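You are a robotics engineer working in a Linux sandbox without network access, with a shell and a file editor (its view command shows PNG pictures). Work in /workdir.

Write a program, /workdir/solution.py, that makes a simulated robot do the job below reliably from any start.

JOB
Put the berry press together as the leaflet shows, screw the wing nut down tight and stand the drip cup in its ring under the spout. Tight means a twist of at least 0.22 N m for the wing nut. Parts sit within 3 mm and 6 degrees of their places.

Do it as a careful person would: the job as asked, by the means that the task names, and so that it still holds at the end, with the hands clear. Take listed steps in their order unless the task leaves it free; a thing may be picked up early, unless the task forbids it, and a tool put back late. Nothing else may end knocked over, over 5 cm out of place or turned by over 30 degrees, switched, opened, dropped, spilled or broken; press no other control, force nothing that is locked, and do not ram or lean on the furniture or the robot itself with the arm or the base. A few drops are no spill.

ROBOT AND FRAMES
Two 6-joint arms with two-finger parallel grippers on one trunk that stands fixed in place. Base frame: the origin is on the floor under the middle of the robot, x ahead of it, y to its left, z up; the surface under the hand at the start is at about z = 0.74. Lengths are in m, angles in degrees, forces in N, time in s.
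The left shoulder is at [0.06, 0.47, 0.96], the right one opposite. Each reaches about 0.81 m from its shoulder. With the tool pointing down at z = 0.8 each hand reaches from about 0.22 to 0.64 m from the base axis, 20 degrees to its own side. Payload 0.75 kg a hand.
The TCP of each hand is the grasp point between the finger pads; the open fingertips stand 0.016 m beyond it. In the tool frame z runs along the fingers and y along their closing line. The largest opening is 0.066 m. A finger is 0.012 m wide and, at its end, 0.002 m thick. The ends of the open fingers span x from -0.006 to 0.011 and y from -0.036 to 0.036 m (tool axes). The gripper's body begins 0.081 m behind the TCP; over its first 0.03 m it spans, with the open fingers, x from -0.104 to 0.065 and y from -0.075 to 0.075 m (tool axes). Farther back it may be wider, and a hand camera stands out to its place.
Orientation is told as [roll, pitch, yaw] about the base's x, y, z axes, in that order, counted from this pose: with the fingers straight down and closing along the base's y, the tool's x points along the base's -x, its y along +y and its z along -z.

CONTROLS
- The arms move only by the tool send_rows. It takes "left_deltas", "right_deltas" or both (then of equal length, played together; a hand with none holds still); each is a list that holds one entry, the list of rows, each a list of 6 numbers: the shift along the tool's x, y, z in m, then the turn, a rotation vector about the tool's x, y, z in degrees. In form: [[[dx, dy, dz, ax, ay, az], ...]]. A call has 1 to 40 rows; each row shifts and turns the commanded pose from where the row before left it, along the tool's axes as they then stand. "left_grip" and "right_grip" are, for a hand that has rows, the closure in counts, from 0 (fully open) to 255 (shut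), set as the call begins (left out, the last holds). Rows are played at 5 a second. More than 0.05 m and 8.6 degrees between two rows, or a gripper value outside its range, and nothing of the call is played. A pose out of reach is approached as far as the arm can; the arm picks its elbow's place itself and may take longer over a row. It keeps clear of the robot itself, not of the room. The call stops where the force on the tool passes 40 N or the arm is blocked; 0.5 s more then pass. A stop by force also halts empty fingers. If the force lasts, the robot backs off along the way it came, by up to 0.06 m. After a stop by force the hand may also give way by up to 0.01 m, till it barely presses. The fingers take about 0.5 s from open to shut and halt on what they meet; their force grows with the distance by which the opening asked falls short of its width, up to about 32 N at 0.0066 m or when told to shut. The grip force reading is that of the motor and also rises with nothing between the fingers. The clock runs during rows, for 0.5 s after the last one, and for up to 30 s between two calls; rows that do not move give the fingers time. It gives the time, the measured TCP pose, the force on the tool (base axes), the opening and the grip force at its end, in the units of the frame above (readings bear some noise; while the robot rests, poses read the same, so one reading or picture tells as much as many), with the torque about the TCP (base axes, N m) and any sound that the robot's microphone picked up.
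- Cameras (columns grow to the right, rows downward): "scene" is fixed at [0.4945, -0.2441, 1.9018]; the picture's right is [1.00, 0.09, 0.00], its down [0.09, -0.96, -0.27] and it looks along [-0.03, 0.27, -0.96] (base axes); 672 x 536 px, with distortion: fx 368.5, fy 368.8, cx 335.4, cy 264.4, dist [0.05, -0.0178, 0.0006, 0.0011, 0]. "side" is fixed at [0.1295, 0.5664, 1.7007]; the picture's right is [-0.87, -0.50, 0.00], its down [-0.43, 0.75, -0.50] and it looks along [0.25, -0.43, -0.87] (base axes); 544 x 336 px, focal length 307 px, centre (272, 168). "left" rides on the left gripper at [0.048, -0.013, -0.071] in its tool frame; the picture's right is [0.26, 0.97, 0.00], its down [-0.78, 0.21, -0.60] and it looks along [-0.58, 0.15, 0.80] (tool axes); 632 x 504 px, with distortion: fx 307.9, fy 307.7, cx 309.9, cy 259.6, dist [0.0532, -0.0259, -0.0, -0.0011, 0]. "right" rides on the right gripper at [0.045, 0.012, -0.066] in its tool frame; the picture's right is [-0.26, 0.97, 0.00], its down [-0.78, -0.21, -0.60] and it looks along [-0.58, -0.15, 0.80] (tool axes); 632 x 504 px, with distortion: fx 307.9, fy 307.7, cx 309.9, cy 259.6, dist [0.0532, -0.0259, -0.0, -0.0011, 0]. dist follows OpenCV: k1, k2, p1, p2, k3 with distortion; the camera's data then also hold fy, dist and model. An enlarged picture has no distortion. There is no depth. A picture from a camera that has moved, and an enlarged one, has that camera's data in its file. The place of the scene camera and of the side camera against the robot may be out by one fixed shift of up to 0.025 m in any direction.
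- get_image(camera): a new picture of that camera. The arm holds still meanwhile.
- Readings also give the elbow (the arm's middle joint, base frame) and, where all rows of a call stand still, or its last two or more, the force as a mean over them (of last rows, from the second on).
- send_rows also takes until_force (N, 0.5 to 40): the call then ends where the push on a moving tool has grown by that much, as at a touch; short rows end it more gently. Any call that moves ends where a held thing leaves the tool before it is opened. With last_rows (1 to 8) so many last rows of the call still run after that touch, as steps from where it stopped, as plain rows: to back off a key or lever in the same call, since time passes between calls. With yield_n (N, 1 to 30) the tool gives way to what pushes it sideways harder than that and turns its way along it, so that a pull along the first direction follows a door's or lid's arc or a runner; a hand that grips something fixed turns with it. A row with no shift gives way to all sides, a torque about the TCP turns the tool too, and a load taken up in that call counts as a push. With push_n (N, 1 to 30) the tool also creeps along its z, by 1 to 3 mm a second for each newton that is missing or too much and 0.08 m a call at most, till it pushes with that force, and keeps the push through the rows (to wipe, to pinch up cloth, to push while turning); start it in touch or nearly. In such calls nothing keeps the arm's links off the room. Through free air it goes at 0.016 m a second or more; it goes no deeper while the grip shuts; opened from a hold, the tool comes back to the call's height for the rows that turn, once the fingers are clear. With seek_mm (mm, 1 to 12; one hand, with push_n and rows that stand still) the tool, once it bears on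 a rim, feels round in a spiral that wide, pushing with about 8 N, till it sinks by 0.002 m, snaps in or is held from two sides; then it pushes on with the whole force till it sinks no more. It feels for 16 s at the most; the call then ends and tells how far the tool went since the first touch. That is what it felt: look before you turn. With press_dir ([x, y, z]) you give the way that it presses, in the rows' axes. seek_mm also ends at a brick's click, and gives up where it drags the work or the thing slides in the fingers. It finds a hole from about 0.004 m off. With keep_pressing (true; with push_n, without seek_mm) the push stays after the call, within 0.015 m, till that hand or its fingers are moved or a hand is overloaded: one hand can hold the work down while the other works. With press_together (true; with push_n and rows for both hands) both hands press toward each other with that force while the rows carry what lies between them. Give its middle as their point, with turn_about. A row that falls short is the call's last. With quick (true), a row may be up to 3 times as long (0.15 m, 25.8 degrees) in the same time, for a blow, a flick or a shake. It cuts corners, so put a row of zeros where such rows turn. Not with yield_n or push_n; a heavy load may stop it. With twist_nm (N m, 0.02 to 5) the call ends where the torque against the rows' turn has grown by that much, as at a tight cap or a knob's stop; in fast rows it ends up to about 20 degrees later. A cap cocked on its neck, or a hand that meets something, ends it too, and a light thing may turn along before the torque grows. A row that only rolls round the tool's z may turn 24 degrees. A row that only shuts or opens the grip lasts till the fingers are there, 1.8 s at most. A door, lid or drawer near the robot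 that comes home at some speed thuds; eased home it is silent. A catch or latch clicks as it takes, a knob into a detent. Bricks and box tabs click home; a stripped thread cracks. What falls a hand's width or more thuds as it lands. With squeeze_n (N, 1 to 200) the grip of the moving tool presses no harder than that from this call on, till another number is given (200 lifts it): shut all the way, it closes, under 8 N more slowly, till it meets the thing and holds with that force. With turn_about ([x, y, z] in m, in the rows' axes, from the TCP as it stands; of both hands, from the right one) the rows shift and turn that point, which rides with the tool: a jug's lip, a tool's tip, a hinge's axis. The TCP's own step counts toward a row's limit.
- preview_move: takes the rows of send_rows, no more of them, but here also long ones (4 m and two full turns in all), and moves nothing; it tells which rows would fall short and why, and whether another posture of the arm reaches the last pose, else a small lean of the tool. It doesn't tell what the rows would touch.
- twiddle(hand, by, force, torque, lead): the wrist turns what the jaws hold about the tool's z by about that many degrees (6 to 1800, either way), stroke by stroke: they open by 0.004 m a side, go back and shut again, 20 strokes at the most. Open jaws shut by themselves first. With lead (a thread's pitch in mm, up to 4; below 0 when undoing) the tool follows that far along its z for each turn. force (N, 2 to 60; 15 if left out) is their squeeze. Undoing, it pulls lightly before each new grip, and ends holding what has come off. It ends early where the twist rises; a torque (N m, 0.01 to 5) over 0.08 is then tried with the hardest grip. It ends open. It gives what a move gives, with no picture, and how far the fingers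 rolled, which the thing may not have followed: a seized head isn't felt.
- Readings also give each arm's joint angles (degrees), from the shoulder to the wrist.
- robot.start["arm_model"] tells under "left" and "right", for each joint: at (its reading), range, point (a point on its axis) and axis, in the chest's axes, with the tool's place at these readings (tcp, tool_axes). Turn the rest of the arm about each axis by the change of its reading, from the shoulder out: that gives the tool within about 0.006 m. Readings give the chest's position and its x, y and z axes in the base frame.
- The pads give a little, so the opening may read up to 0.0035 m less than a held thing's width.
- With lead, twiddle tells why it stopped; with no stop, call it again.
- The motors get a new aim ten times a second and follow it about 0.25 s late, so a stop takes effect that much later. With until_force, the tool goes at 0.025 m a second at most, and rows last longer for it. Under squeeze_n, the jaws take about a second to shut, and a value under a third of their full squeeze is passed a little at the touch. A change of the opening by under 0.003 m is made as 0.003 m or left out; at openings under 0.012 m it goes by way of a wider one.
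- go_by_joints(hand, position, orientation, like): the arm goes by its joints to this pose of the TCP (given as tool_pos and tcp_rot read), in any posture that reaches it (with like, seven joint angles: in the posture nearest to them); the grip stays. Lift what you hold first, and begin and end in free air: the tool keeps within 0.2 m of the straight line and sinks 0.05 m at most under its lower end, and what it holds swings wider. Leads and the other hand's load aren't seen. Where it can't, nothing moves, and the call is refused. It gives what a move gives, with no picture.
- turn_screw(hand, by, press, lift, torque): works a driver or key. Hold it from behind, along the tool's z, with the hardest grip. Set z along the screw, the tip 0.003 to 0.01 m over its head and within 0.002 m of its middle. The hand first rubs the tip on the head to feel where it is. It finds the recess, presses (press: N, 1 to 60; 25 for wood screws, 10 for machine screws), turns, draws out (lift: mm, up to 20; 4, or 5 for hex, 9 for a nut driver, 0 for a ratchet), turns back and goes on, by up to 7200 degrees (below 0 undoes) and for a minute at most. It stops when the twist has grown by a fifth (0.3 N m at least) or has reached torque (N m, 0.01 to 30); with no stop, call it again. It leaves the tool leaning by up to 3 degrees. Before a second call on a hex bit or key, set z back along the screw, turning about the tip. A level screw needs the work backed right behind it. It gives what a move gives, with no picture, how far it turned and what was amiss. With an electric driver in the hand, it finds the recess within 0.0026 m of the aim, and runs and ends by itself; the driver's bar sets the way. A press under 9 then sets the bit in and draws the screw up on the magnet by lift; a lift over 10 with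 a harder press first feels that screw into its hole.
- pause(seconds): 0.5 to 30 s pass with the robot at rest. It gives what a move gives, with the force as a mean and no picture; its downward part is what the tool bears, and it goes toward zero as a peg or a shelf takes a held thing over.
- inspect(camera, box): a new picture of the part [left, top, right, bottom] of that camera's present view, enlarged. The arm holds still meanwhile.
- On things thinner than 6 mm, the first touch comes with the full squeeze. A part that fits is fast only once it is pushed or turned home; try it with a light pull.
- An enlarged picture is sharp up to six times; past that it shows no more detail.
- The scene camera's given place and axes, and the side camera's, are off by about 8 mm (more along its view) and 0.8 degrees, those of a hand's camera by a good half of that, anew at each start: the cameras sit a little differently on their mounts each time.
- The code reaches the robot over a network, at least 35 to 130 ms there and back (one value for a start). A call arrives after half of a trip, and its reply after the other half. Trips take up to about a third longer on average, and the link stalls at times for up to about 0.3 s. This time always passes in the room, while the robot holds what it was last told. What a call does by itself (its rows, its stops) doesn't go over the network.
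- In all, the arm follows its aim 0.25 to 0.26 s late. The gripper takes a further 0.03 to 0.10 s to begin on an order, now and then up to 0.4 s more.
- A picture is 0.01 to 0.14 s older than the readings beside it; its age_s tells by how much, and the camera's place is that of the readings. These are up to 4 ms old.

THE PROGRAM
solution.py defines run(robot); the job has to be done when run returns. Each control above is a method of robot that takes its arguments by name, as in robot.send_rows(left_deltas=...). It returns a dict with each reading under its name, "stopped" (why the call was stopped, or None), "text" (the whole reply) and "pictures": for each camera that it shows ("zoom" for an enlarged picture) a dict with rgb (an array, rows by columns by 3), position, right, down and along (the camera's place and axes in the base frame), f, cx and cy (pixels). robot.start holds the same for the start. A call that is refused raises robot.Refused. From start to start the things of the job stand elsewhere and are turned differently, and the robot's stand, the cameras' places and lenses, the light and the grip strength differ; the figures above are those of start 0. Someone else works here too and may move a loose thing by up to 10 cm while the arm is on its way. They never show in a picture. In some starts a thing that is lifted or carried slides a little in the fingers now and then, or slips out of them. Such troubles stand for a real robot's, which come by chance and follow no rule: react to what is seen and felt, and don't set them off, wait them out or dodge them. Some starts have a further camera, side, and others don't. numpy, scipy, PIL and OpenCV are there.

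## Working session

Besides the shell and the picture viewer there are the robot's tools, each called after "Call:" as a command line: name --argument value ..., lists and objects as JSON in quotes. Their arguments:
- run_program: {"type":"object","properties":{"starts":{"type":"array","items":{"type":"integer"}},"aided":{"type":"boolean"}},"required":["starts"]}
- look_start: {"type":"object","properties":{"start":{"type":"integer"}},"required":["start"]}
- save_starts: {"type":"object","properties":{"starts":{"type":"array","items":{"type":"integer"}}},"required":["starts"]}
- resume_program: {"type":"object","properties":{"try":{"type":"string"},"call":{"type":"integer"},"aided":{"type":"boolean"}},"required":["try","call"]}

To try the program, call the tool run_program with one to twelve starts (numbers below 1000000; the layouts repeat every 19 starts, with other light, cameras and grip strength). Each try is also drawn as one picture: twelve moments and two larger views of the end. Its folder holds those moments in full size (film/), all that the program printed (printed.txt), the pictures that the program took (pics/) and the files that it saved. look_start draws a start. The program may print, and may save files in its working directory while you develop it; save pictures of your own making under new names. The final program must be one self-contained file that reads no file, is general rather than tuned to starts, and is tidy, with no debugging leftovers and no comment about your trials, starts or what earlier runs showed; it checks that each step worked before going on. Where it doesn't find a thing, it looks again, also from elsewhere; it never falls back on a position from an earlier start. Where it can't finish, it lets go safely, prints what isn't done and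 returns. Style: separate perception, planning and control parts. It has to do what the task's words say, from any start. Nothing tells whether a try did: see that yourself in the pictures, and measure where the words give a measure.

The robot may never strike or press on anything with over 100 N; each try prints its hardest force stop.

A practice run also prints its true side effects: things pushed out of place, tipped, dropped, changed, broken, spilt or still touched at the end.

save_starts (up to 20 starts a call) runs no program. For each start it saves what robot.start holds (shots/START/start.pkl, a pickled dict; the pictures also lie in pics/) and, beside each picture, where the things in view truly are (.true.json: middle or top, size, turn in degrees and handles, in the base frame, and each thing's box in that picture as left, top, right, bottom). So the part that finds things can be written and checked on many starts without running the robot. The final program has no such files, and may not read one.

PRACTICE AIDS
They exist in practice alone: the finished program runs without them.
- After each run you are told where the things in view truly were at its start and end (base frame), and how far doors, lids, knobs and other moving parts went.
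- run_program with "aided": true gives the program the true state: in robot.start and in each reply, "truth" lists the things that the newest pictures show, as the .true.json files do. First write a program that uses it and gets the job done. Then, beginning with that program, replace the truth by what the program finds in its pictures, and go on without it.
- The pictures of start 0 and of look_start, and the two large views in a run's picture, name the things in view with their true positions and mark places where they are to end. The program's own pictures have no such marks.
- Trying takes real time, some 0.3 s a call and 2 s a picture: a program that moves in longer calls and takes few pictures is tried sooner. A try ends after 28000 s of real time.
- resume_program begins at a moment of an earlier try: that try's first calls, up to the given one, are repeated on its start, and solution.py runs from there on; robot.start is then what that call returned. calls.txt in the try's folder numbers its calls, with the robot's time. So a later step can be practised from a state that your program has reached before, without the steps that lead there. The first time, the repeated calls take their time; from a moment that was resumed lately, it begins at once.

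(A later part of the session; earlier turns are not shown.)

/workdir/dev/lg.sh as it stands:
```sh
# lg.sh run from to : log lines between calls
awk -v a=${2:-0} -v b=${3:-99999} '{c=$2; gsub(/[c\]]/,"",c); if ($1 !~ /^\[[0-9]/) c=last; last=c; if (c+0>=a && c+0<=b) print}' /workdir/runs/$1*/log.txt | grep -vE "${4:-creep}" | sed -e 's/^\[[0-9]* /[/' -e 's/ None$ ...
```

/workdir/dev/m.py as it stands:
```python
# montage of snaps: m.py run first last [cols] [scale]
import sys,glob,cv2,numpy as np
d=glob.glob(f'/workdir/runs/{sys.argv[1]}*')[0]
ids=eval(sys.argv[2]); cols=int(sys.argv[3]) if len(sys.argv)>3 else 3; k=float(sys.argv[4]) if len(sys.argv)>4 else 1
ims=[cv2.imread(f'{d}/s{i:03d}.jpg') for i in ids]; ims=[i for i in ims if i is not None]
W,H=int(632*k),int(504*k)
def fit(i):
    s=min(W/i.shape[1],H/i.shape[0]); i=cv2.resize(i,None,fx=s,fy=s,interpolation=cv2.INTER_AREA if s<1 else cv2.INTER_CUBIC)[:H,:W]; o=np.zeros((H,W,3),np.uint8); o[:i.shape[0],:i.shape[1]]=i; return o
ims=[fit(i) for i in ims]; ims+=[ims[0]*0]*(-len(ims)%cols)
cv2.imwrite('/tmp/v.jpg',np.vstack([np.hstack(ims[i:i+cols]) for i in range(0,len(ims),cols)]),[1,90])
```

```bash
cd /workdir; cat src/42_planner.py
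```

```text
# ======================================================================================
# Planning: grasps, reach and clearance
# ======================================================================================

TRUNK = Item(Shape({None: [box((-300, 175), (-620, 620), (500, 838))]}), np.eye(4))
APPROACH = 40 * MM
GAPS = np.array([11, 7.5, 4.5]) * MM
NEVER = np.inf
RELAY_COST = 1.5
HOOK_DEPTH = 5 * MM
HOISTED_Z = TABLE_Z + 0.35


def posture_cost(kin, tools):
    """How awkward it is for an arm to take these poses; NEVER where it cannot."""
    q = kin.solve(tools)
    fold, roll, pitch = (q[..., 2] - kin.bend) / DEG, np.abs(q[..., 3]) / DEG, q[..., 4] / DEG
    able = (kin.margin(q) > 3.5 * DEG) & (fold > 18) & (fold < 138) & (roll < 125) & (pitch > 14)
    cost = (np.maximum(50 - fold, 0) / 28) ** 2 + (np.maximum(35 - pitch, 0) / 25) ** 2 + 0.3 * (roll / 90) ** 2
    return np.where(able, cost, NEVER)


def backed(tool, distance):
    return shifted(tool, -distance * tool[:3, 2])


def clearance(points, radii, items, floor=TABLE_Z, enough=40 * MM):
    """The least gap between the balls and the items or the table, for each row of balls."""
    gaps = np.minimum(points[..., 2] - radii - floor, enough)
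    radii = np.broadcast_to(radii, gaps.shape)
    for item in items:
        near = np.linalg.norm(points - item.middle, axis=-1) < item.shape.radius + radii + enough
        if near.any():
            gaps[near] = np.minimum(gaps[near], item.distance(points[near]) - radii[near])
    return gaps.min(-1)


def hand_at(tools, opening):
    """The hand's balls at each of the poses."""
    middles, radii = hand_balls(round(min(opening, FULL_OPENING) / MM))
    return np.array([apply(T, middles) for T in tools]), radii


def arm_at(kin, tools, opening):
    """The balls of the hand and the forearm at each of the poses."""
    points, radii = hand_at(tools, opening)
    forearms = [np.linspace(*kin.chain(q)[1][2:4], 7)[1:-1] for q in kin.solve(np.array(tools))]
    return np.concatenate([points, forearms], axis=1), np.r_[radii, np.full(5, FOREARM_RADIUS)]


def crowding(kin, tools, opening, items):
    """Cost of the arm's nearness to things at the poses. It may come close to what is under the fingertips."""
    points, radii = arm_at(kin, tools, opening)
    points = np.array([points, points + 4.5 * MM * Z]).reshape(2, -1, 3)
    touch, gap = clearance(points, np.tile(radii, len(tools)), items, enough=10 * MM)
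    if touch < 0.4 * MM or gap < 1.2 * MM:
        return NEVER
    return (max(5 * MM - gap, 0) / (3 * MM)) ** 2 + (10 * MM - gap) / (16 * MM)


class Grasps:
    """Ways to hold a part: poses of the tool in the part's frame, widths and costs."""

    def __init__(self, rows):
        self.tools, self.widths, self.costs = map(np.array, zip(*rows))


@functools.lru_cache(maxsize=None)
def grasps_of(kind):
    """Each pinch of a kind of part, with the tool tilted about the line along which it closes."""
    rows, body = [], Item(kind.shape, np.eye(4))
    tilts = np.arange(-135, 136, 7.5) if kind is STAVE else np.arange(-60, 61, 5)
    for (point, closing, width, cost), tilt in itertools.product(kind.pinches, tilts * DEG):
        across = turn(Z * (closing or 0) * DEG) @ X
        ahead = turn(across * tilt) @ -Z
        R, pad = np.c_[np.cross(across, ahead), across, ahead], np.array(point) * MM
        pad[2] = max(pad[2], (1.6 + 7 * math.cos(tilt) + 5 * abs(math.sin(tilt))) * MM)
        if kind is STAVE and closing and abs(tilt) > 25 * DEG:
            pad[0] = -3 * MM * np.sign(ahead[0])
        tool = frame(pad - R @ PAD, R)
        if clearance(*hand_at([tool], (width + 3) * MM), [body], -NEVER)[0] > 0:
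            out_of_sight = apply(inverse(tool), body.middle)[0] < -40 * MM
            rows.append((tool, width * MM, cost + 1.5 * out_of_sight))
    return Grasps(rows)


@functools.lru_cache(maxsize=None)
def touches():
    """Poses of the tool in which the lowest corner of its shut fingertips, or of an open one, is at the origin."""
    rows = []
    for bearing, tilt, roll in itertools.product(range(0, 360, 12), range(22, 56, 4), range(0, 360, 30)):
        R = turn(Z * bearing * DEG) @ turn(Y * tilt * DEG) @ turn(Z * roll * DEG) @ TOOL_DOWN
        corner = FINGERTIP - np.sign(R[2].round(3)) * [4.8 * MM, 1.7 * MM, 0]
        rows += [(frame(-R @ (corner + side * FULL_OPENING / 2 * Y), R), abs(side) * FULL_OPENING, 0.0)
                 for side in (-1, 0, 1) if side * R[2, 1] < 0.01]
    return Grasps(rows)


class Hold:
    """One way for an arm to take a part at a site or leave it there, where the part has the given pose.

    A skewed tool is turned about the vertical, so that its closing fingers swivel the part.
    Checking adds the fingers' opening, the direction in which the hand has room, and the steps of a lift or drag.
    """

    def __init__(self, hand, site, pose, grasp, width, skew):
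        self.hand, self.site, self.pose, self.grasp, self.width, self.skew = hand, site, pose, grasp, width, skew
        self.opening, self.room, self.lift, self.cost = None, None, None, NEVER

    def tool(self, pose):
        return turned_about(pose @ self.grasp, apply(pose @ self.grasp, PAD), Z * self.skew)


class Holds:
    """All holds that are within reach at some sites, each of which offers some poses of the part.

    Reach, also along the displacements in way, is reckoned at once. check(hold) adds the cost of crowding on demand.
    """

    def __init__(self, kinematics, grasps, sites, poses, way, check, skews=(0.0,)):
        self.grasps, self.sites, self.poses = grasps, sites, np.concatenate(poses)
        self.check, self.checked = check, {}
        up = np.einsum("kj,gji->kgi", self.poses[:, 2, :3], grasps.tools[:, :3, :3])
        heights = self.poses[:, 2] @ grasps.tools[:, :, 3].T - TABLE_Z
        k, g = np.nonzero((up[..., 2] < -math.cos(73 * DEG)) & ((up @ BULGES.T).min(-1) + heights > 17 * MM))
        leaning = (np.arccos(np.minimum(-up[k, g, 2], 1)) / (50 * DEG)) ** 2 * np.where(up[k, g, 0] < 0, 1.2, 0.7)
        columns = []
        for hand, skew in itertools.product(kinematics, skews):
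            tools = self.poses[k] @ grasps.tools[g]
            pads = tools[:, :3] @ np.r_[PAD, 1]
            tools[:, :3, :3] = turn(Z * skew) @ tools[:, :3, :3]
            tools[:, :3, 3] = pads - tools[:, :3, :3] @ PAD
            costs = np.zeros(len(k))
            for step in (np.eye(4), *way):
                able = costs < NEVER
                costs[able] = np.maximum(costs[able], posture_cost(kinematics[hand], step @ tools[able]))
            costs += leaning + grasps.costs[g] / 2 + abs(skew) / (25 * DEG)
            columns.append(np.c_[costs, k, 2 * g + HANDS.index(hand), np.full(len(k), skew)][costs < NEVER])
        self.cost, pose, grip, self.skew = np.concatenate(columns).T.copy()
        self.pose, self.grip = pose.astype(int), grip.astype(int)
        self.site = np.repeat(np.arange(len(sites)), [len(offer) for offer in poses])[self.pose]

    def confirm(self, n):
        """An entry as a hold, with its full cost."""
        if n not in self.checked:
            g, hand = divmod(self.grip[n], 2)
            hold = Hold(HANDS[hand], self.sites[self.site[n]], self.poses[self.pose[n]], self.grasps.tools[g],
                        self.grasps.widths[g], self.skew[n])
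            self.cost[n] += self.check(hold)
            hold.cost, self.checked[n] = self.cost[n], hold
        return self.checked[n]

    def prefer(self, tool):
        """Makes the holds dearer the more their tool is turned from the given pose, if there is one."""
        if tool is not None:
            turned = self.poses[self.pose, :3, :3] @ self.grasps.tools[self.grip // 2, :3, :3]
            self.cost += 0.5 * np.minimum(np.linalg.norm(turned - tool[:3, :3], axis=(1, 2)), 1)

    def as_takes(self):
        return self, self.site, self.grip

    def as_puts(self):
        return self, self.grip, self.site


def cheapest_chain(layers, bound=NEVER):
    """A cheap chain of one hold from each layer, with its cost, or None if there is none below the bound.

    A layer has holds, and for each the numbers that link it to the layers before and after.
    """
    if not all(len(holds.cost) for holds, _, _ in layers):
        return None, NEVER
    nodes, best = 1 + max(links.max() for _, *both in layers for links in both), (None, NEVER)
    for tries in itertools.count():
        totals, onward = [], np.zeros(nodes)
        for holds, before, after in reversed(layers):
            totals.insert(0, holds.cost + onward[after])
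            onward = np.full(nodes, NEVER)
            np.minimum.at(onward, before, totals[0])
        if onward.min() >= min(bound, best[1] - 0.2 - 0.01 * tries):
            return best
        node, entries = onward.argmin(), []
        for (holds, before, after), total in zip(layers, totals):
            entries.append((holds, np.where(before == node, total, NEVER).argmin()))
            node = after[entries[-1][1]]
        if all(holds.confirm(n).cost < NEVER for holds, n in entries[:1] + entries[:0:-1]):
            chain = [holds.confirm(n) for holds, n in entries]
            if sum(hold.cost for hold in chain) < min(bound, best[1]):
                best = chain, sum(hold.cost for hold in chain)


class Planner:
    """Plans chains of holds: take, put on a free spot, take again, and so on, and put in place."""

    def __init__(self, world, kinematics):
        self.world, self.kinematics = world, kinematics

    def stretched(self):
        """A planner that goes closer to the joints' limits."""
        return Planner(self.world, {hand: kin.with_limits(-1.6 * DEG, 1.6 * DEG) for hand, kin in self.kinematics.items()})

    def obstacles(self, without=()):
        return self.world.items(without) + [TRUNK]

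    def find_room(self, hold, tool, items, gaps):
        """Chooses how far the fingers open and which way the hand comes and goes; returns the cost."""
        kin, back, best = self.kinematics[hold.hand], -tool[:3, 2], NEVER
        directions = [(0, back)] + [(0.3, unit(back + Z)), (0.5, Z)] * bool(back[2] < 0.95)
        for k, gap in enumerate(gaps + 14 * MM * abs(math.sin(hold.skew))):
            opening = min(hold.width + 2 * gap, FULL_OPENING)
            there = crowding(kin, [tool], opening, items) if 0.35 * k < best else NEVER
            for extra, direction in directions:
                tools = [shifted(tool, APPROACH * share * direction) for share in (0, 0.3, 0.65, 1.2)]
                postures = posture_cost(kin, np.array(tools))
                extra += 0.35 * k + postures.max() - min(postures.min(), 100)
                if extra + there < best:
                    cost = extra + max(there, crowding(kin, tools[1:], opening, items))
                    if cost < best:
                        best, hold.opening, hold.room = cost, opening, direction
        return best

    def find_lift(self, hold, tool, pose, items):
        """Chooses the steps by which the part is lifted clear; returns the cost."""
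        kin, points = self.kinematics[hold.hand], apply(pose, hold.site.kind.points)
        touching = min(clearance(points, 0.0, items), 1 * MM) - 1 * MM
        outward = unit((points.mean(0) - self.world.press[:3, 3]) * [1, 1, 0])
        inward = unit((kin.shoulder - points.mean(0)) * [1, 1, 0])
        firsts = (12 * MM * Z, -25 * MM * tool[:3, 2], 30 * MM * outward + 6 * MM * Z, 20 * MM * inward + 8 * MM * Z)
        for k, first in enumerate(firsts):
            hold.lift = [first, first + 25 * MM * Z, first + 55 * MM * Z]
            tools = [shifted(tool, step) for step in hold.lift]
            if (posture_cost(kin, np.array(tools)).max() < NEVER
                    and clearance(points + np.array([first / 2] + hold.lift)[:, None], 0.0, items).min() > touching
                    and crowding(kin, tools, hold.width, items) < NEVER):
                return 0.4 * k
        return NEVER

    def takes(self, parts, hands=HANDS):
        """The holds that pick up one of the parts where it is."""
        kind, levels = parts[0].kind, {part: self.world.misfit(part.kind, part.T) * Z for part in parts}

        def check(hold):
            pose, others = shifted(hold.pose, -levels[hold.site]), self.obstacles([hold.site])
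            tool = hold.tool(pose)
            swivelled = tool @ inverse(hold.grasp)
            if hold.skew and (kind is STAVE and pose[2, 2] > 0.5 and hold.width > 20 * MM
                              or clearance(apply(swivelled, kind.points) + 3 * MM * Z, 0.0, others) < 1 * MM):
                return NEVER
            cost = self.find_room(hold, tool, others + [Item(kind.shape, pose)], GAPS)
            return cost + self.find_lift(hold, tool, swivelled, others) if cost < NEVER else NEVER

        skews = np.array([0, 13, -13, 26, -26, 39, -39] if kind in (STAVE, HOOP) else [0]) * DEG
        return Holds({hand: self.kinematics[hand] for hand in hands}, grasps_of(kind), parts,
                     [part.T @ kind.turns for part in parts], [], check, skews)

    def take_cost(self, part):
        return cheapest_chain([self.takes([part]).as_takes()])[1]

    def puts(self, goals, items, hands=HANDS, grasps=None):
        """The holds that set a part down at one of the goals, which differ only in their seats.

        A stave that is held by the narrow edges of its tenon is too wobbly for its pocket.
        """
        kind, way = goals[0].kind, goals[0].way()

        def check(hold):
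            kin, tool = self.kinematics[hold.hand], hold.tool(hold.pose)
            wobbly = kind is STAVE and hold.width > 20 * MM and apply(hold.grasp, PAD)[2] > SHOULDER
            if wobbly and hold.site.in_press or np.abs(np.diff(kin.solve(np.array(way) @ tool), axis=0)).max() > 60 * DEG:
                return NEVER
            cost = self.find_room(hold, tool, items + [Item(kind.shape, hold.pose)], GAPS[1:])
            return max(cost, crowding(kin, np.array(way) @ tool, hold.width, items)) if cost < NEVER else NEVER

        return Holds({hand: self.kinematics[hand] for hand in hands}, grasps or grasps_of(kind), goals,
                     [goal.seat @ goal.turns for goal in goals], way, check)

    def hardest_first(self, goals):
        """Sorts the goals of one step so that those come first which their neighbours would hinder most."""
        def hardship(goal):
            neighbours = [Item(other.kind.shape, other.seat) for other in goals if other is not goal]
            alone, among = (cheapest_chain([self.puts([goal], self.obstacles() + extra).as_puts()])[1]
                            for extra in ([], neighbours))
            return min(among, 6) + min(alone, 9)

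        if len(goals) > 1:
            goals = sorted(goals, key=hardship, reverse=True)
            del goals[0].approach[0]
        return goals

    def plan(self, goal, parts, hands=HANDS, near=None, away=()):
        """The cheapest chain of holds that brings one of the parts to the goal, or None.
< truncated lines 292-300 >
...puts()])[0]):
            return best
        spots = self.free_spots(goal.kind, items, any(part.T[2, 2] < 0.9 for part in parts), away)
        spots = self.puts(spots, items) if spots else None
        for relays in (1, 2) if spots else ():
            layers = [takes.as_takes()] + [spots.as_puts(), spots.as_takes()] * relays + [puts.as_puts()]
            chain, total = cheapest_chain(layers, cost - relays * (RELAY_COST + 0.5))
            if chain:
                best, cost = chain, total + relays * RELAY_COST
        return best

    def plan_held(self, arm, goal, direct):
        """The hold with which an arm can leave the part as it has it, at the goal or else on a free spot; or None."""
        items, grasp = self.obstacles([arm.held]), Grasps([(arm.grasp, arm.take.width, 0)])
        chain = cheapest_chain([self.puts([goal], items, [arm.name], grasp).as_puts()])[0] if direct else None
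        spots = [] if chain else self.free_spots(goal.kind, items, True)
        if spots:
            down = self.puts(spots, items, [arm.name], grasp).as_puts()
            onward = [self.puts(spots, items).as_takes(), self.puts([goal], items).as_puts()]
            chain = cheapest_chain([down] + onward)[0] or cheapest_chain([down])[0]
        return chain[0] if chain else None

    def raised(self, arm, T):
        """The pose over a given one from which even a hanging hoop clears the press, or the highest in reach."""
        tools = np.array([shifted(T, rise * Z) for rise in np.linspace(0, max(HOISTED_Z - T[2, 3], 0), 12)])
        return tools[np.cumprod(posture_cost(arm.kin, tools[1:]) < NEVER).sum()]

    def way_back(self, arm):
        """Poses of the tool that lay the held part down where it was, and the level direction away from its far end.

        As the part may hang down, they lead from above onto an arc round that end.
        """
        tool, middle = arm.take.tool(arm.held.T), apply(arm.held_pose, arm.held.shape.middle)
        span = 2.1 * (arm.held.middle - apply(tool, PAD)) * [1, 1, 0]
        steepest = np.clip(110 * DEG - angle_between(middle - apply(arm.pose, PAD), -Z), 0, 90 * DEG)
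        arc = [shifted(tool, (1 - math.cos(angle)) * span + (0.9 * np.linalg.norm(span) * math.sin(angle) + 3 * MM) * Z)
               for angle in np.linspace(steepest, 0, 14)]
        arc = [T for T in arc[:-1] if arm.kin.margin(arm.kin.solve(shifted(T, 50 * MM * Z))) > 0] + arc[-1:]
        return [shifted(arc[0], 50 * MM * Z)] + arc, -unit(span)

    def drag_ends(self, part):
        """Shifts along which a part can slide to where it is easier to take, with their costs, cheapest first."""
        start, others, ends = part.T, self.obstacles([part]), []
        points = apply(start, part.kind.points)
        points[:, 2] = np.maximum(points[:, 2], points[:, 2].min() + 4.5 * MM)
        least = min(clearance(points, 0.0, others), 4 * MM) - 1 * MM
        for direction in circle(1, 0, 16):
            for length in np.arange(20, 141, 20) * MM:
                passed = points + direction * (length - np.array([[[0]], [[10 * MM]]]))
                if clearance(passed, 0.0, others).min() < least or not self.world.on_table(
                        (part.middle + direction * (length + 20 * MM))[None])[0]:
                    break
                if round(length / MM) in (40, 80, 120):
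                    part.T = shifted(start, direction * length)
                    ends.append((self.take_cost(part) + length / (80 * MM), direction * length))
                    part.T = start
        return sorted((end for end in ends if end[0] < NEVER), key=lambda end: end[0])

    def drag(self, parts, hands=HANDS, near=None):
        """A chain of one hold with which a fingertip hooks one of the parts and drags it into reach, or None."""
        reacher = self.stretched()
        for part in parts:
            others, hooks = self.obstacles([part]), apply(part.T, part.kind.hooks)
            ends = self.drag_ends(part) if len(hooks) and self.take_cost(part) > 3 else []

            def check(hold):
                kin, tool = reacher.kinematics[hold.hand], hold.tool(hold.pose)
                cost = reacher.find_room(hold, shifted(tool, 3 * MM * Z), others + [part], np.zeros(1))
                for end_cost, shift in ends if cost < NEVER else ():
                    hold.lift, tools = [shift], [shifted(tool, shift * share) for share in (0, 0.25, 0.5, 0.75, 1)]
                    if (angle_between(shift, (hold.pose[:3, 3] - part.middle) * [1, 1, 0]) < 75 * DEG
                            and posture_cost(kin, frame(-HOOK_DEPTH * Z) @ np.array(tools)).max() < NEVER):
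                        extra = crowding(kin, tools + [shifted(tools[-1], APPROACH * Z)], hold.width, others)
                        if extra < NEVER:
                            return max(cost, extra) + end_cost - ends[0][0]
                return NEVER

            if ends:
                holds = Holds({hand: reacher.kinematics[hand] for hand in hands}, touches(), [part],
                              [np.array([frame(point) for point in hooks])], [frame(-HOOK_DEPTH * Z)], check)
                holds.prefer(near)
                chain = cheapest_chain([holds.as_takes()])[0]
                if chain:
                    return chain
        return None

    def shadowed(self, goals):
        """The loose parts that no hand could take once the goals for the kinds before theirs are met."""
        world, found = copy.copy(self.world), []
        world.parts = [part for part in self.world.parts if part.placed]
        for kind, group in itertools.groupby(goals, lambda goal: goal.kind):
            found += [part for part in self.world.loose(kind)
                      if kind is not STAVE and Planner(world, self.kinematics).take_cost(part) > 6]
            world.parts += [Item(kind.shape, goal.seat, kind) for goal in group]
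        return found

    def in_the_way(self, parts, goal):
        """Loose parts near the given ones or their goal, nearest first."""
        points = np.array([part.middle for part in parts] + [goal.seat[:3, 3]])
        gaps = {other: other.distance(points).min() for other in self.world.parts if not other.placed and other not in parts}
        return sorted((other for other in gaps if gaps[other] < 0.14), key=gaps.get), points

    def free_spots(self, kind, items, lying, away=()):
        """Goals for setting a part down for a while: upright, and for a stave also lying if asked."""
        postures = [upright((0, 0, 0), yaw * DEG) for yaw in (np.arange(0, 180, 22.5) if kind.fold else [0])]
        spots = [shifted(T, place) for place in self.free_places(kind.radius, items, away) for T in postures]
        if lying and kind is STAVE:
            on_face = frame((-kind.height / 2, 0, 7 * MM), turn(Y * 90 * DEG))
            on_edge = frame((0, kind.height / 2, 16 * MM), turn(X * 90 * DEG))
            spots += [upright(place, yaw * DEG) @ T for place in self.free_places(42 * MM, items, away)
                      for yaw in range(0, 360, 30) for T in (on_face, on_edge)]
        return [free_spot(kind, seat) for seat in spots]

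    def free_places(self, radius, items, away):
        """Level places with room round them, well spread over the known part of the table."""
        grid = self.world.level_places(radius + 6 * MM)
        reaches = np.array([np.linalg.norm((grid - kin.shoulder)[:, :2], axis=1) for kin in self.kinematics.values()])
        grid = grid[(reaches.min(0) > 0.22) & (reaches.min(0) < 0.64)]
        for point in away:
            grid = grid[np.linalg.norm(grid[:, :2] - point[:2], axis=1) > 0.16]
        column = np.vstack([circle(radius, z) for z in np.arange(30, 110, 19) * MM] + [30 * MM * Z])
        loose = [item for item in items if item.kind]
        room = np.minimum(clearance(grid[:, None] + column, 0.0, items, 0, 28 * MM),
                          clearance(grid[:, None] + 5 * MM * Z, radius, loose, -NEVER, 28 * MM))
        far = np.max([np.linalg.norm(grid - kin.shoulder, axis=1) for kin in self.kinematics.values()], axis=0)
        places = []
        for k in np.argsort(0.1 * far - room):
            if room[k] > 14 * MM and all(np.linalg.norm(grid[k] - other) > 0.035 + 0.2 * max(far[k] - 0.72, 0)
                                         for other in places):
                places.append(grid[k])
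        return places

    def crank(self, foot):
        """The most upright way for a hand to crank the nut."""
        choices = []
        for (hand, kin), tilt, azimuth, roll in itertools.product(self.kinematics.items(), range(0, 55, 5), (-15, 0, 15),
                                                                  (0, 180)):
            facing = math.atan2(*(foot - kin.shoulder)[1::-1]) + azimuth * DEG
            crank = Crank(hand, turn(Z * facing) @ turn(-Y * tilt * DEG) @ turn(Z * roll * DEG) @ TOOL_DOWN)
            tools = np.array([crank.tool(foot + Z * up * MM, angle * DEG) for up in (-14, 40) for angle in range(0, 360, 30)])
            cost = posture_cost(kin, tools).max() + ((tilt + 9 * (roll > 0)) / 40) ** 2 + abs(azimuth) / 100
            choices.append((cost, crank))
        cost, crank = min(choices, key=lambda pair: pair[0])
        if cost == NEVER:
            raise Trouble("no hand can reach round the wing nut")
        return crank

    def stand_off(self, arm, take):
        """Joint angles for a pose well back from a take, with the part in view and a clear way to it."""
        tool, items, choices = take.tool(take.pose), self.obstacles(), []
        near, righting = shifted(tool, APPROACH * take.room), turn_vector(turn_between(tool[:3, 2], -Z))
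        for share, back, up in itertools.product((0, 0.3, 0.55), (100, 75, 130, 50), (10, 40, 70)):
            T = shifted(backed(turned_about(tool, apply(tool, PAD), share * righting), back * MM), up * MM * Z)
            way, sight = between(near, T, 20 * MM), apply(inverse(T @ arm.camera), take.site.middle)
            if (posture_cost(self.kinematics[arm.name], np.array(way)).max() < NEVER and arm.straight([near] + way)
                    and angle_between(sight, Z) < 31 * DEG):
                gaps = clearance(*hand_at(way, take.opening), items, enough=25 * MM)
                cost = share + abs(back + up - 115) / 100 + (25 - gaps[-1] / MM) / 10 + max(5 - gaps.min() / MM, 0) / 2
                choices.append((cost, T))
        return arm.kin.solve(min(choices, key=lambda pair: pair[0], default=(0, near))[1])

    def line_gap(self, arm, T, opening):
        """The least gap that a hand keeps on the straight way to a pose, past its first millimetres."""
        way = between(arm.aimed_pose, T, 10 * MM)
        if not arm.straight([arm.aimed_pose] + way):
            return -NEVER
        return clearance(*hand_at(way, opening), self.obstacles([arm.held]), enough=20 * MM).min()

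    def way_out(self, arm):
        """A pose a little way off, to which a hand can withdraw from among things; None if there is no need or way."""
        T = arm.aimed_pose
        if self.line_gap(arm, T, arm.opening) >= 20 * MM:
            return None
        ends = [shifted(T, 45 * MM * unit(Z * up - T[:3, 2] * (1 - up))) for up in (0, 0.5, 1)]
        gaps = [self.line_gap(arm, end, arm.opening) for end in ends]
        return ends[np.argmax(gaps)] if max(gaps) > -NEVER else None

    def route(self, arm, target):
        """Joint vectors that take an arm to the target's, high over the table and clear of everything.

        A held part is given room to swivel in the fingers.
        """
        start, items = arm.aimed_q, self.obstacles([arm.held])
        middles, radii = hand_balls(round(arm.opening / MM))
        if arm.held is not None:
            carried = apply(inverse(arm.grasp), arm.held.kind.points[::2])
            droop = 2 * MM + 0.25 * np.linalg.norm(carried - PAD, axis=1)
            middles, radii = np.vstack([middles, carried]), np.r_[radii, droop]
        radii = np.r_[radii, np.full(3, 45 * MM)]

        def slack(path):
            count = np.ceil(np.abs(np.diff(path, axis=0)).max(1) / (3 * DEG)).astype(int) + 1
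            chains = [arm.kin.chain(q) for a, b, n in zip(path, path[1:], count) for q in np.linspace(a, b, n)]
            points = np.array([np.vstack([apply(T, middles), np.linspace(joints[2], joints[3], 4)[1:]])
                               for T, joints, _ in chains])
            gaps = clearance(points, radii, items, TABLE_Z + 75 * MM, 30 * MM)
            way = np.r_[0, np.cumsum(np.linalg.norm(np.diff(points[:, 0], axis=0), axis=1))]
            needed = np.minimum(gaps[0] + 0.2 * way, gaps[-1] + 0.2 * (way[-1] - way)) - 2 * MM
            return (gaps - np.minimum(needed, 25 * MM)).min()

        lifts = np.array([(0, up, fold, 0, 0, 0) for up, fold in ((0, 0), (-9, 0), (-20, 10), (-22, 0), (-42, 22))]) * DEG
        paths = [np.array([start, start + a, target + b, target]) for a in lifts for b in lifts]
        paths = sorted((path for path in paths if arm.kin.margin(path[1:3]).min() > 0 and path[1:3, 2].max() < 152 * DEG
                        and arm.kin.outreach(path[1:3]).min() > 0.09),
                       key=lambda path: np.abs(np.diff(path[:, :3], axis=0)).max(1).sum())
        rated = []
        for path in paths:
            rated.append((slack(path), path))
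            if rated[-1][0] >= 0:
                break
        worst, path = max(rated, key=lambda pair: pair[0], default=(-NEVER, None))
        if worst < -12 * MM:
            raise Trouble(f"there is no clear way for the {arm.name} arm")
        return path[1:]

    def vantages(self, arm, point, distance, margin):
        """Poses of the tool, with their costs, from which its camera looks at a point."""
        cameras = []
        for slope, azimuth, roll in itertools.product((12, 28, 44), range(0, 360, 30), range(0, 360, 30)):
            R = turn(Z * azimuth * DEG) @ turn(Y * slope * DEG) @ turn(Z * roll * DEG) @ TOOL_DOWN
            cameras.append(frame(point - distance * R[:, 2], R @ turn(-X * 14 * DEG)))
        tools = np.array(cameras) @ inverse(arm.camera)
        costs = posture_cost(arm.kin, tools)
        for k in np.flatnonzero(costs < NEVER):
            if clearance(*hand_at(tools[k:k + 1], arm.opening), self.obstacles(), TABLE_Z + 50 * MM, margin)[0] < margin:
                costs[k] = NEVER
        return tools[costs < NEVER], costs[costs < NEVER]

    def new_vantage(self, arm, point, distance, visited):
        """Joint angles for a look at a point, as unlike the visited ones as can be."""
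        tools, costs = self.vantages(arm, point, distance, 50 * MM)
        if not len(tools):
            raise Trouble(f"the {arm.name} hand cannot get a view")
        joints = arm.kin.solve(tools)
        novelty = [np.linalg.norm(np.minimum(np.abs(joints - q), 60 * DEG), axis=1) for q in visited]
        return joints[np.argmin(costs - (1.5 * np.min(novelty, axis=0) if visited else -np.abs(joints[:, 5])))]
```

```bash
cd /workdir; bash dev/lg.sh 049_start54 520 900 'try|  draw|held|offsets' | cut -c1-220 | head -120
```

```text
[c520]    lower [10.2, -0.6] -0.4
[c521]    lower [6.4, -0.2] 0.7
[c522]    lower [2.6, -0.4] 0.5
[c523]    lower [-1.2, 2.7] 5.5
[c524]    lower [-5.0, 6.0] 12.0
[c524] down [-0.1, -0.6, 1.0]mm [-0.4, -0.1, 0.3]deg
[c527] ===== at[32,-3]:l 0.2 w50z9 t4 o66 > lower:l 0.2 w50z9 t5 o65
[c533] see spacer block 0.84 0.71 [-2.5, 1.3, -3.2]mm [-0.2, -0.5, -0.2]deg
[c533] chain at[32,-3]:l 0.3 w50z9 t5 o66 > lower:l 0.2 w50z9 t5 o65
[c536] see spacer block 0.74 0.99 [-0.0, -0.1, 0.1]mm [-0.1, 0.3, 0.1]deg
[c539] at part [-0.3, 1.1, 1.1]
[c541] closed [49.0, 50.0]
[c547] press 0.74 0.24 [-0.5, -0.4, 0.3]mm [0.1, 0.0, 0.3]deg [0.19, 0.12, 0.24]
[c547] slip [-0.1, 0.6, -0.8]mm [-0.3, 0.5, 0.1]deg
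[c550] press 0.73 0.23 [-0.4, -0.3, 0.3]mm [0.1, 0.1, 0.3]deg [0.19, 0.11, 0.22]
[c554]    lower [47.4, 0.1] 1.7
[c555]    lower [43.4, 0.6] 2.3
[c556]    lower [39.4, 0.1] 2.5
[c556] in 0 [0.3, -0.2, 39.5]mm [-0.0, -0.1, 0.4]deg
[c557]    lower [30.6, -0.5] -0.3
[c558]    lower [21.7, -0.1] -1.2
[c559]    lower [12.9, 0.0] -1.0
[c560]    lower [4.0, 0.5] 0.0
[c561]    lower [0.5, -0.3] 2.5
[c562]    lower [-3.0, 3.0] 6.2
[c562] down [0.9, -0.6, 0.0]mm [-0.2, 0.1, 0.3]deg
[c566] press 0.72 0.21 [-0.6, 0.1, 0.2]mm [0.2, 0.2, 0.3]deg [0.16, 0.11, 0.2]
[c566] seated 0.81 0.86 0.68 [0.6, -0.2, 0.8]mm [-0.4, 0.2, -0.0]deg
[c566] ##### upper spacer block
[c585] follow 0.81 [0.3, -0.3, -0.0]mm [0.0, -0.0, -0.1]deg
[c585] survey [] 15
[c619] TROUBLE upper spacer block no spacer block is to be found
[c638] follow 0.83 [0.3, -0.3, -0.0]mm [0.0, 0.0, -0.1]deg
[c638] survey [] 15
[c655] follow 0.82 [0.3, -0.3, -0.0]mm [0.0, -0.0, -0.1]deg
[c655] survey [] 15
[c678]   miss right [-9.9, 15.0, 8.0] [-2.6, 0.7, 0.1, 2.2, 0.9, -0.7] [2.7, -0.5, -0.2, -2.5, -0.4, 1.6] [69.0, -15.0, 138.0, -61.0, 38.0, -55.0]
[c695] TROUBLE upper spacer block no spacer block is to be found
[c714] follow 0.81 [0.3, -0.3, 0.0]mm [0.0, 0.0, -0.1]deg
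[c714] survey [] 15
[c731] follow 0.81 [0.3, -0.3, 0.0]mm [0.0, 0.0, -0.1]deg
[c731] survey [] 15
[c744] TROUBLE upper spacer block no spacer block can be brought to its place
[c746] cpu 147.923184724 MB 342.6328125
```

```bash
cd /workdir; grep -n "snap\|^s[0-9]" runs/049_start54/log.txt | tail -5; ls runs/049_start54/s*.jpg | tail -40 | tr '\n' ' '; sed -n 1,80p dev/dbg.py; cat dev/sn.py
```

```text
runs/049_start54/s064.jpg runs/049_start54/s065.jpg runs/049_start54/s066.jpg runs/049_start54/s067.jpg runs/049_start54/s068.jpg runs/049_start54/s069.jpg runs/049_start54/s070.jpg runs/049_start54/s071.jpg runs/049_start54/s072.jpg runs/049_start54/s073.jpg runs/049_start54/s074.jpg runs/049_start54/s075.jpg runs/049_start54/s076.jpg runs/049_start54/s077.jpg runs/049_start54/s078.jpg runs/049_start54/s079.jpg runs/049_start54/s080.jpg runs/049_start54/s081.jpg runs/049_start54/s082.jpg runs/049_start54/s083.jpg runs/049_start54/s084.jpg runs/049_start54/s085.jpg runs/049_start54/s086.jpg runs/049_start54/s087.jpg runs/049_start54/s088.jpg runs/049_start54/s089.jpg runs/049_start54/s090.jpg runs/049_start54/s091.jpg runs/049_start54/s092.jpg runs/049_start54/s093.jpg runs/049_start54/s094.jpg runs/049_start54/s095.jpg runs/049_start54/s096.jpg runs/049_start54/s097.jpg runs/049_start54/s098.jpg runs/049_start54/s099.jpg runs/049_start54/s100.jpg runs/049_start54/s101.jpg runs/049_start54/s102.jpg runs/049_start54/s103.jpg import pickle, time, os
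DBG=dict(n=0,t0=time.time(),truth=None,live=os.path.basename(os.getcwd())!='workdir',calls=0)
def r1(v,k=1000,d=1): return np.round(np.asarray(v,float)*k,d).tolist()
def rs(s): return f'{r1(s[:3])}mm {r1(s[3:],1/DEG)}deg'
def log(*a): print(f"[{time.time()-DBG['t0']:.0f} c{DBG['calls']}]",*a,flush=True,file=open('log.txt','a') if DBG['live'] else None)
def snap(tag,view,items,others=()):
    if not DBG['live']: return
    DBG['n']+=1; im=np.ascontiguousarray(view.raw[:,:,::-1])
    for shape,T in items:
        c=Contour(view,shape,T,others,700)
        for p,cr in zip(c.pixels,c.crease): cv2.circle(im,(int(p[0]*8),int(p[1]*8)),6,(255,255,0) if cr else (0,255,0),-1,cv2.LINE_AA,3)
    s=f"{DBG['n']} c{DBG['calls']} {tag}"; cv2.putText(im,s,(4,18),0,.6,(0,0,0),4); cv2.putText(im,s,(4,18),0,.6,(0,255,255),1)
    cv2.imwrite(f"s{DBG['n']:03d}.jpg",im,[1,85])
def keep(tag,**k):
    if DBG['live']: pickle.dump(k,open(f"k{DBG['calls']:04d}_{tag}.pkl",'wb'))
class Spy:
    def __init__(s,robot): s.r=robot; s.start=robot.start; s.Refused=robot.Refused
    def __getattr__(s,name):
        def f(**k):
            DBG['calls']+=1; r=getattr(s.r,name)(**k)
            if r.get('truth'): DBG['truth']=r['truth']
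            if name=='send_rows': DBG['r']=r
            return r
        return f
NAME={k.name:k for k in KINDS}; NAME['basket stave']=STAVE; NAME['steel hoop']=HOOP
def describe(chain):
    f=lambda T:f"{math.copysign(angle_between(T[:3,2],-Z),T[2,0])/DEG:.0f}"
    def one(h):
        s=h.site; n=('at'+str(r1(s.middle[:2],100,0)).replace('.0','').replace(' ','') if isinstance(s,Item) else s.name.replace('stave ','S')[:5] if s.name else ('lie' if s.seat[2,2]<.5 else 'spot')+str(r1(s.seat[:2,3],100,0)).replace('.0','').replace(' ',''))
        if h.lift is not None and len(h.lift)==1: return f"DRAG o{h.opening*1000:.0f} {n}:{h.hand[0]} {h.cost:.1f} r{np.linalg.norm((h.pose[:3,3]-s.middle)[:2])*1000:.0f} t{f(h.tool(h.pose))} by{r1(h.lift[0][:2],1000,0)}"
        return f"{n}:{h.hand[0]} {h.cost:.1f} w{h.width*1000:.0f}z{apply(h.grasp,PAD)[2]*1000:.0f} t{f(h.tool(h.pose))}"+(f" sk{h.skew/DEG:.0f}" if h.skew else '')+f" o{h.opening*1000:.0f}"+(' up' if h.room@h.tool(h.pose)[:3,2]>-.999 else '')
    return ' > '.join(one(h) for h in chain)
def true_of(kind,point):
    c=[t for t in DBG['truth'] or [] if NAME.get(t['name']) is kind]
    return min(c,key=lambda t:np.linalg.norm(point-t['centre'])) if c else None
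def check_truth(job,part,tag,T=None):
    T=part.T if T is None else T; m=apply(T,part.shape.middle); t=true_of(part.kind,m)
    if t: log('  TRUE',tag,'est-true',r1(m-t['centre']),'tilt',round(angle_between(T[:3,2],Z)/DEG,1),t['tilt'],'dyaw',round(wrap(heading(T)/DEG-t['yaw'],180),1) if part.kind.fold else '')
class Pk(pickle.Pickler):
    def persistent_id(s,o):
        if isinstance(o,Spy): return 'robot'
        if isinstance(o,(type,Shape,Kind)):
            for k in KINDS:
                if o is k.shape: return 'shape:'+k.name
            for n,v in globals().items():
                if v is o and getattr(o,'__module__',__name__)==__name__: return n
class Upk(pickle.Unpickler):
    def persistent_load(s,n): return s.robot if n=='robot' else NAME[n[6:]].shape if n.startswith('shape:') else globals()[n]
def checkpoint(job,tag='',**extra):
    if not DBG['live']: return
    with open(f"ck{DBG['calls']:04d}_{str(tag).replace(' ','_')}.pkl",'wb') as f: Pk(f).dump((job,extra,DBG['calls']))
def restore(path,robot):
    u=Upk(open(path,'rb')); u.robot=robot; job,extra,DBG['calls']=u.load(); return job,extra
def check_creep(arm,pic):
    d=step_between(arm.read_pose@arm.given_camera,camera_frame(pic))
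    DBG['pic']=pic
    if np.linalg.norm(d[:3])>.35*MM: log('  creep',rs(d))
def off(arm,seat): return rs(step_between(np.eye(4),inverse(seat)@arm.pose@inverse(arm.grasp)))
def keep_look(job,arm,v,press):
    P=arm.pose@inverse(arm.grasp); T=job.world.press if press is None else press.T
    if DBG.get('keep'): keep('look',raw=v.raw,pic={k:x for k,x in DBG['pic'].items() if k!='rgb'},T=v.T,pose=arm.pose,P=P,press=T,kind=arm.held.kind.name,truth=DBG['truth'],opening=arm.opening,tint=job.eyes.tints[arm.name])
    snap('look',v,[(PRESS,T),(arm.held.shape,P)],job.eyes.hiding(arm,[job.world.press_item,arm.held]))
# sn.py run from to [cols] [scale]: montage of the snaps between two calls (numbers read from log order)
import sys,glob,os,subprocess
d=glob.glob(f'/workdir/runs/{sys.argv[1]}*')[0]; a,b=int(sys.argv[2]),int(sys.argv[3])
ks=sorted((os.path.getmtime(f),int(os.path.basename(f)[1:5])) for f in glob.glob(d+'/k0*.pkl'))
t0=min(t for t,c in ks if c>=a)-0.2; t1=min([t for t,c in ks if c>b]+[1e18])-0.2
ids=[int(os.path.basename(f)[1:4]) for f in sorted(glob.glob(d+'/s*.jpg')) if t0<=os.path.getmtime(f)<t1]
print(ids); subprocess.run(['python3','/workdir/dev/m.py',sys.argv[1],str(ids)]+sys.argv[4:])
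```

```bash
cd /workdir; python3 dev/m.py 049_start54 "[79,80,81,82,83,84,85,86,87]" 3 0.8; python3 -c "
import cv2,glob
for i in range(72,104):
    im=cv2.imread('runs/049_start54/s%03d.jpg'%i); print(i,im.shape,end='; ')
"
```

```text
72 (504, 632, 3); 73 (504, 632, 3); 74 (504, 632, 3); 75 (504, 632, 3); 76 (504, 632, 3); 77 (504, 632, 3); 78 (504, 632, 3); 79 (504, 632, 3); 80 (1000, 2125, 3); 81 (504, 632, 3); 82 (504, 632, 3); 83 (504, 632, 3); 84 (504, 632, 3); 85 (504, 632, 3); 86 (504, 632, 3); 87 (504, 632, 3); 88 (504, 632, 3); 89 (1000, 2125, 3); 90 (1000, 2125, 3); 91 (504, 632, 3); 92 (504, 632, 3); 93 (504, 632, 3); 94 (504, 632, 3); 95 (504, 632, 3); 96 (504, 632, 3); 97 (504, 632, 3); 98 (504, 632, 3); 99 (1000, 2125, 3); 100 (1000, 2125, 3); 101 (504, 632, 3); 102 (504, 632, 3); 103 (504, 632, 3); 
```

View /workdir/runs/049_start54/s080.jpg

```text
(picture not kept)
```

```bash
cd /workdir; python3 dev/m.py 049_start54 "[81,82,83,85,86,91,101,102,103]" 3 0.8
```

```text
(no output)
```

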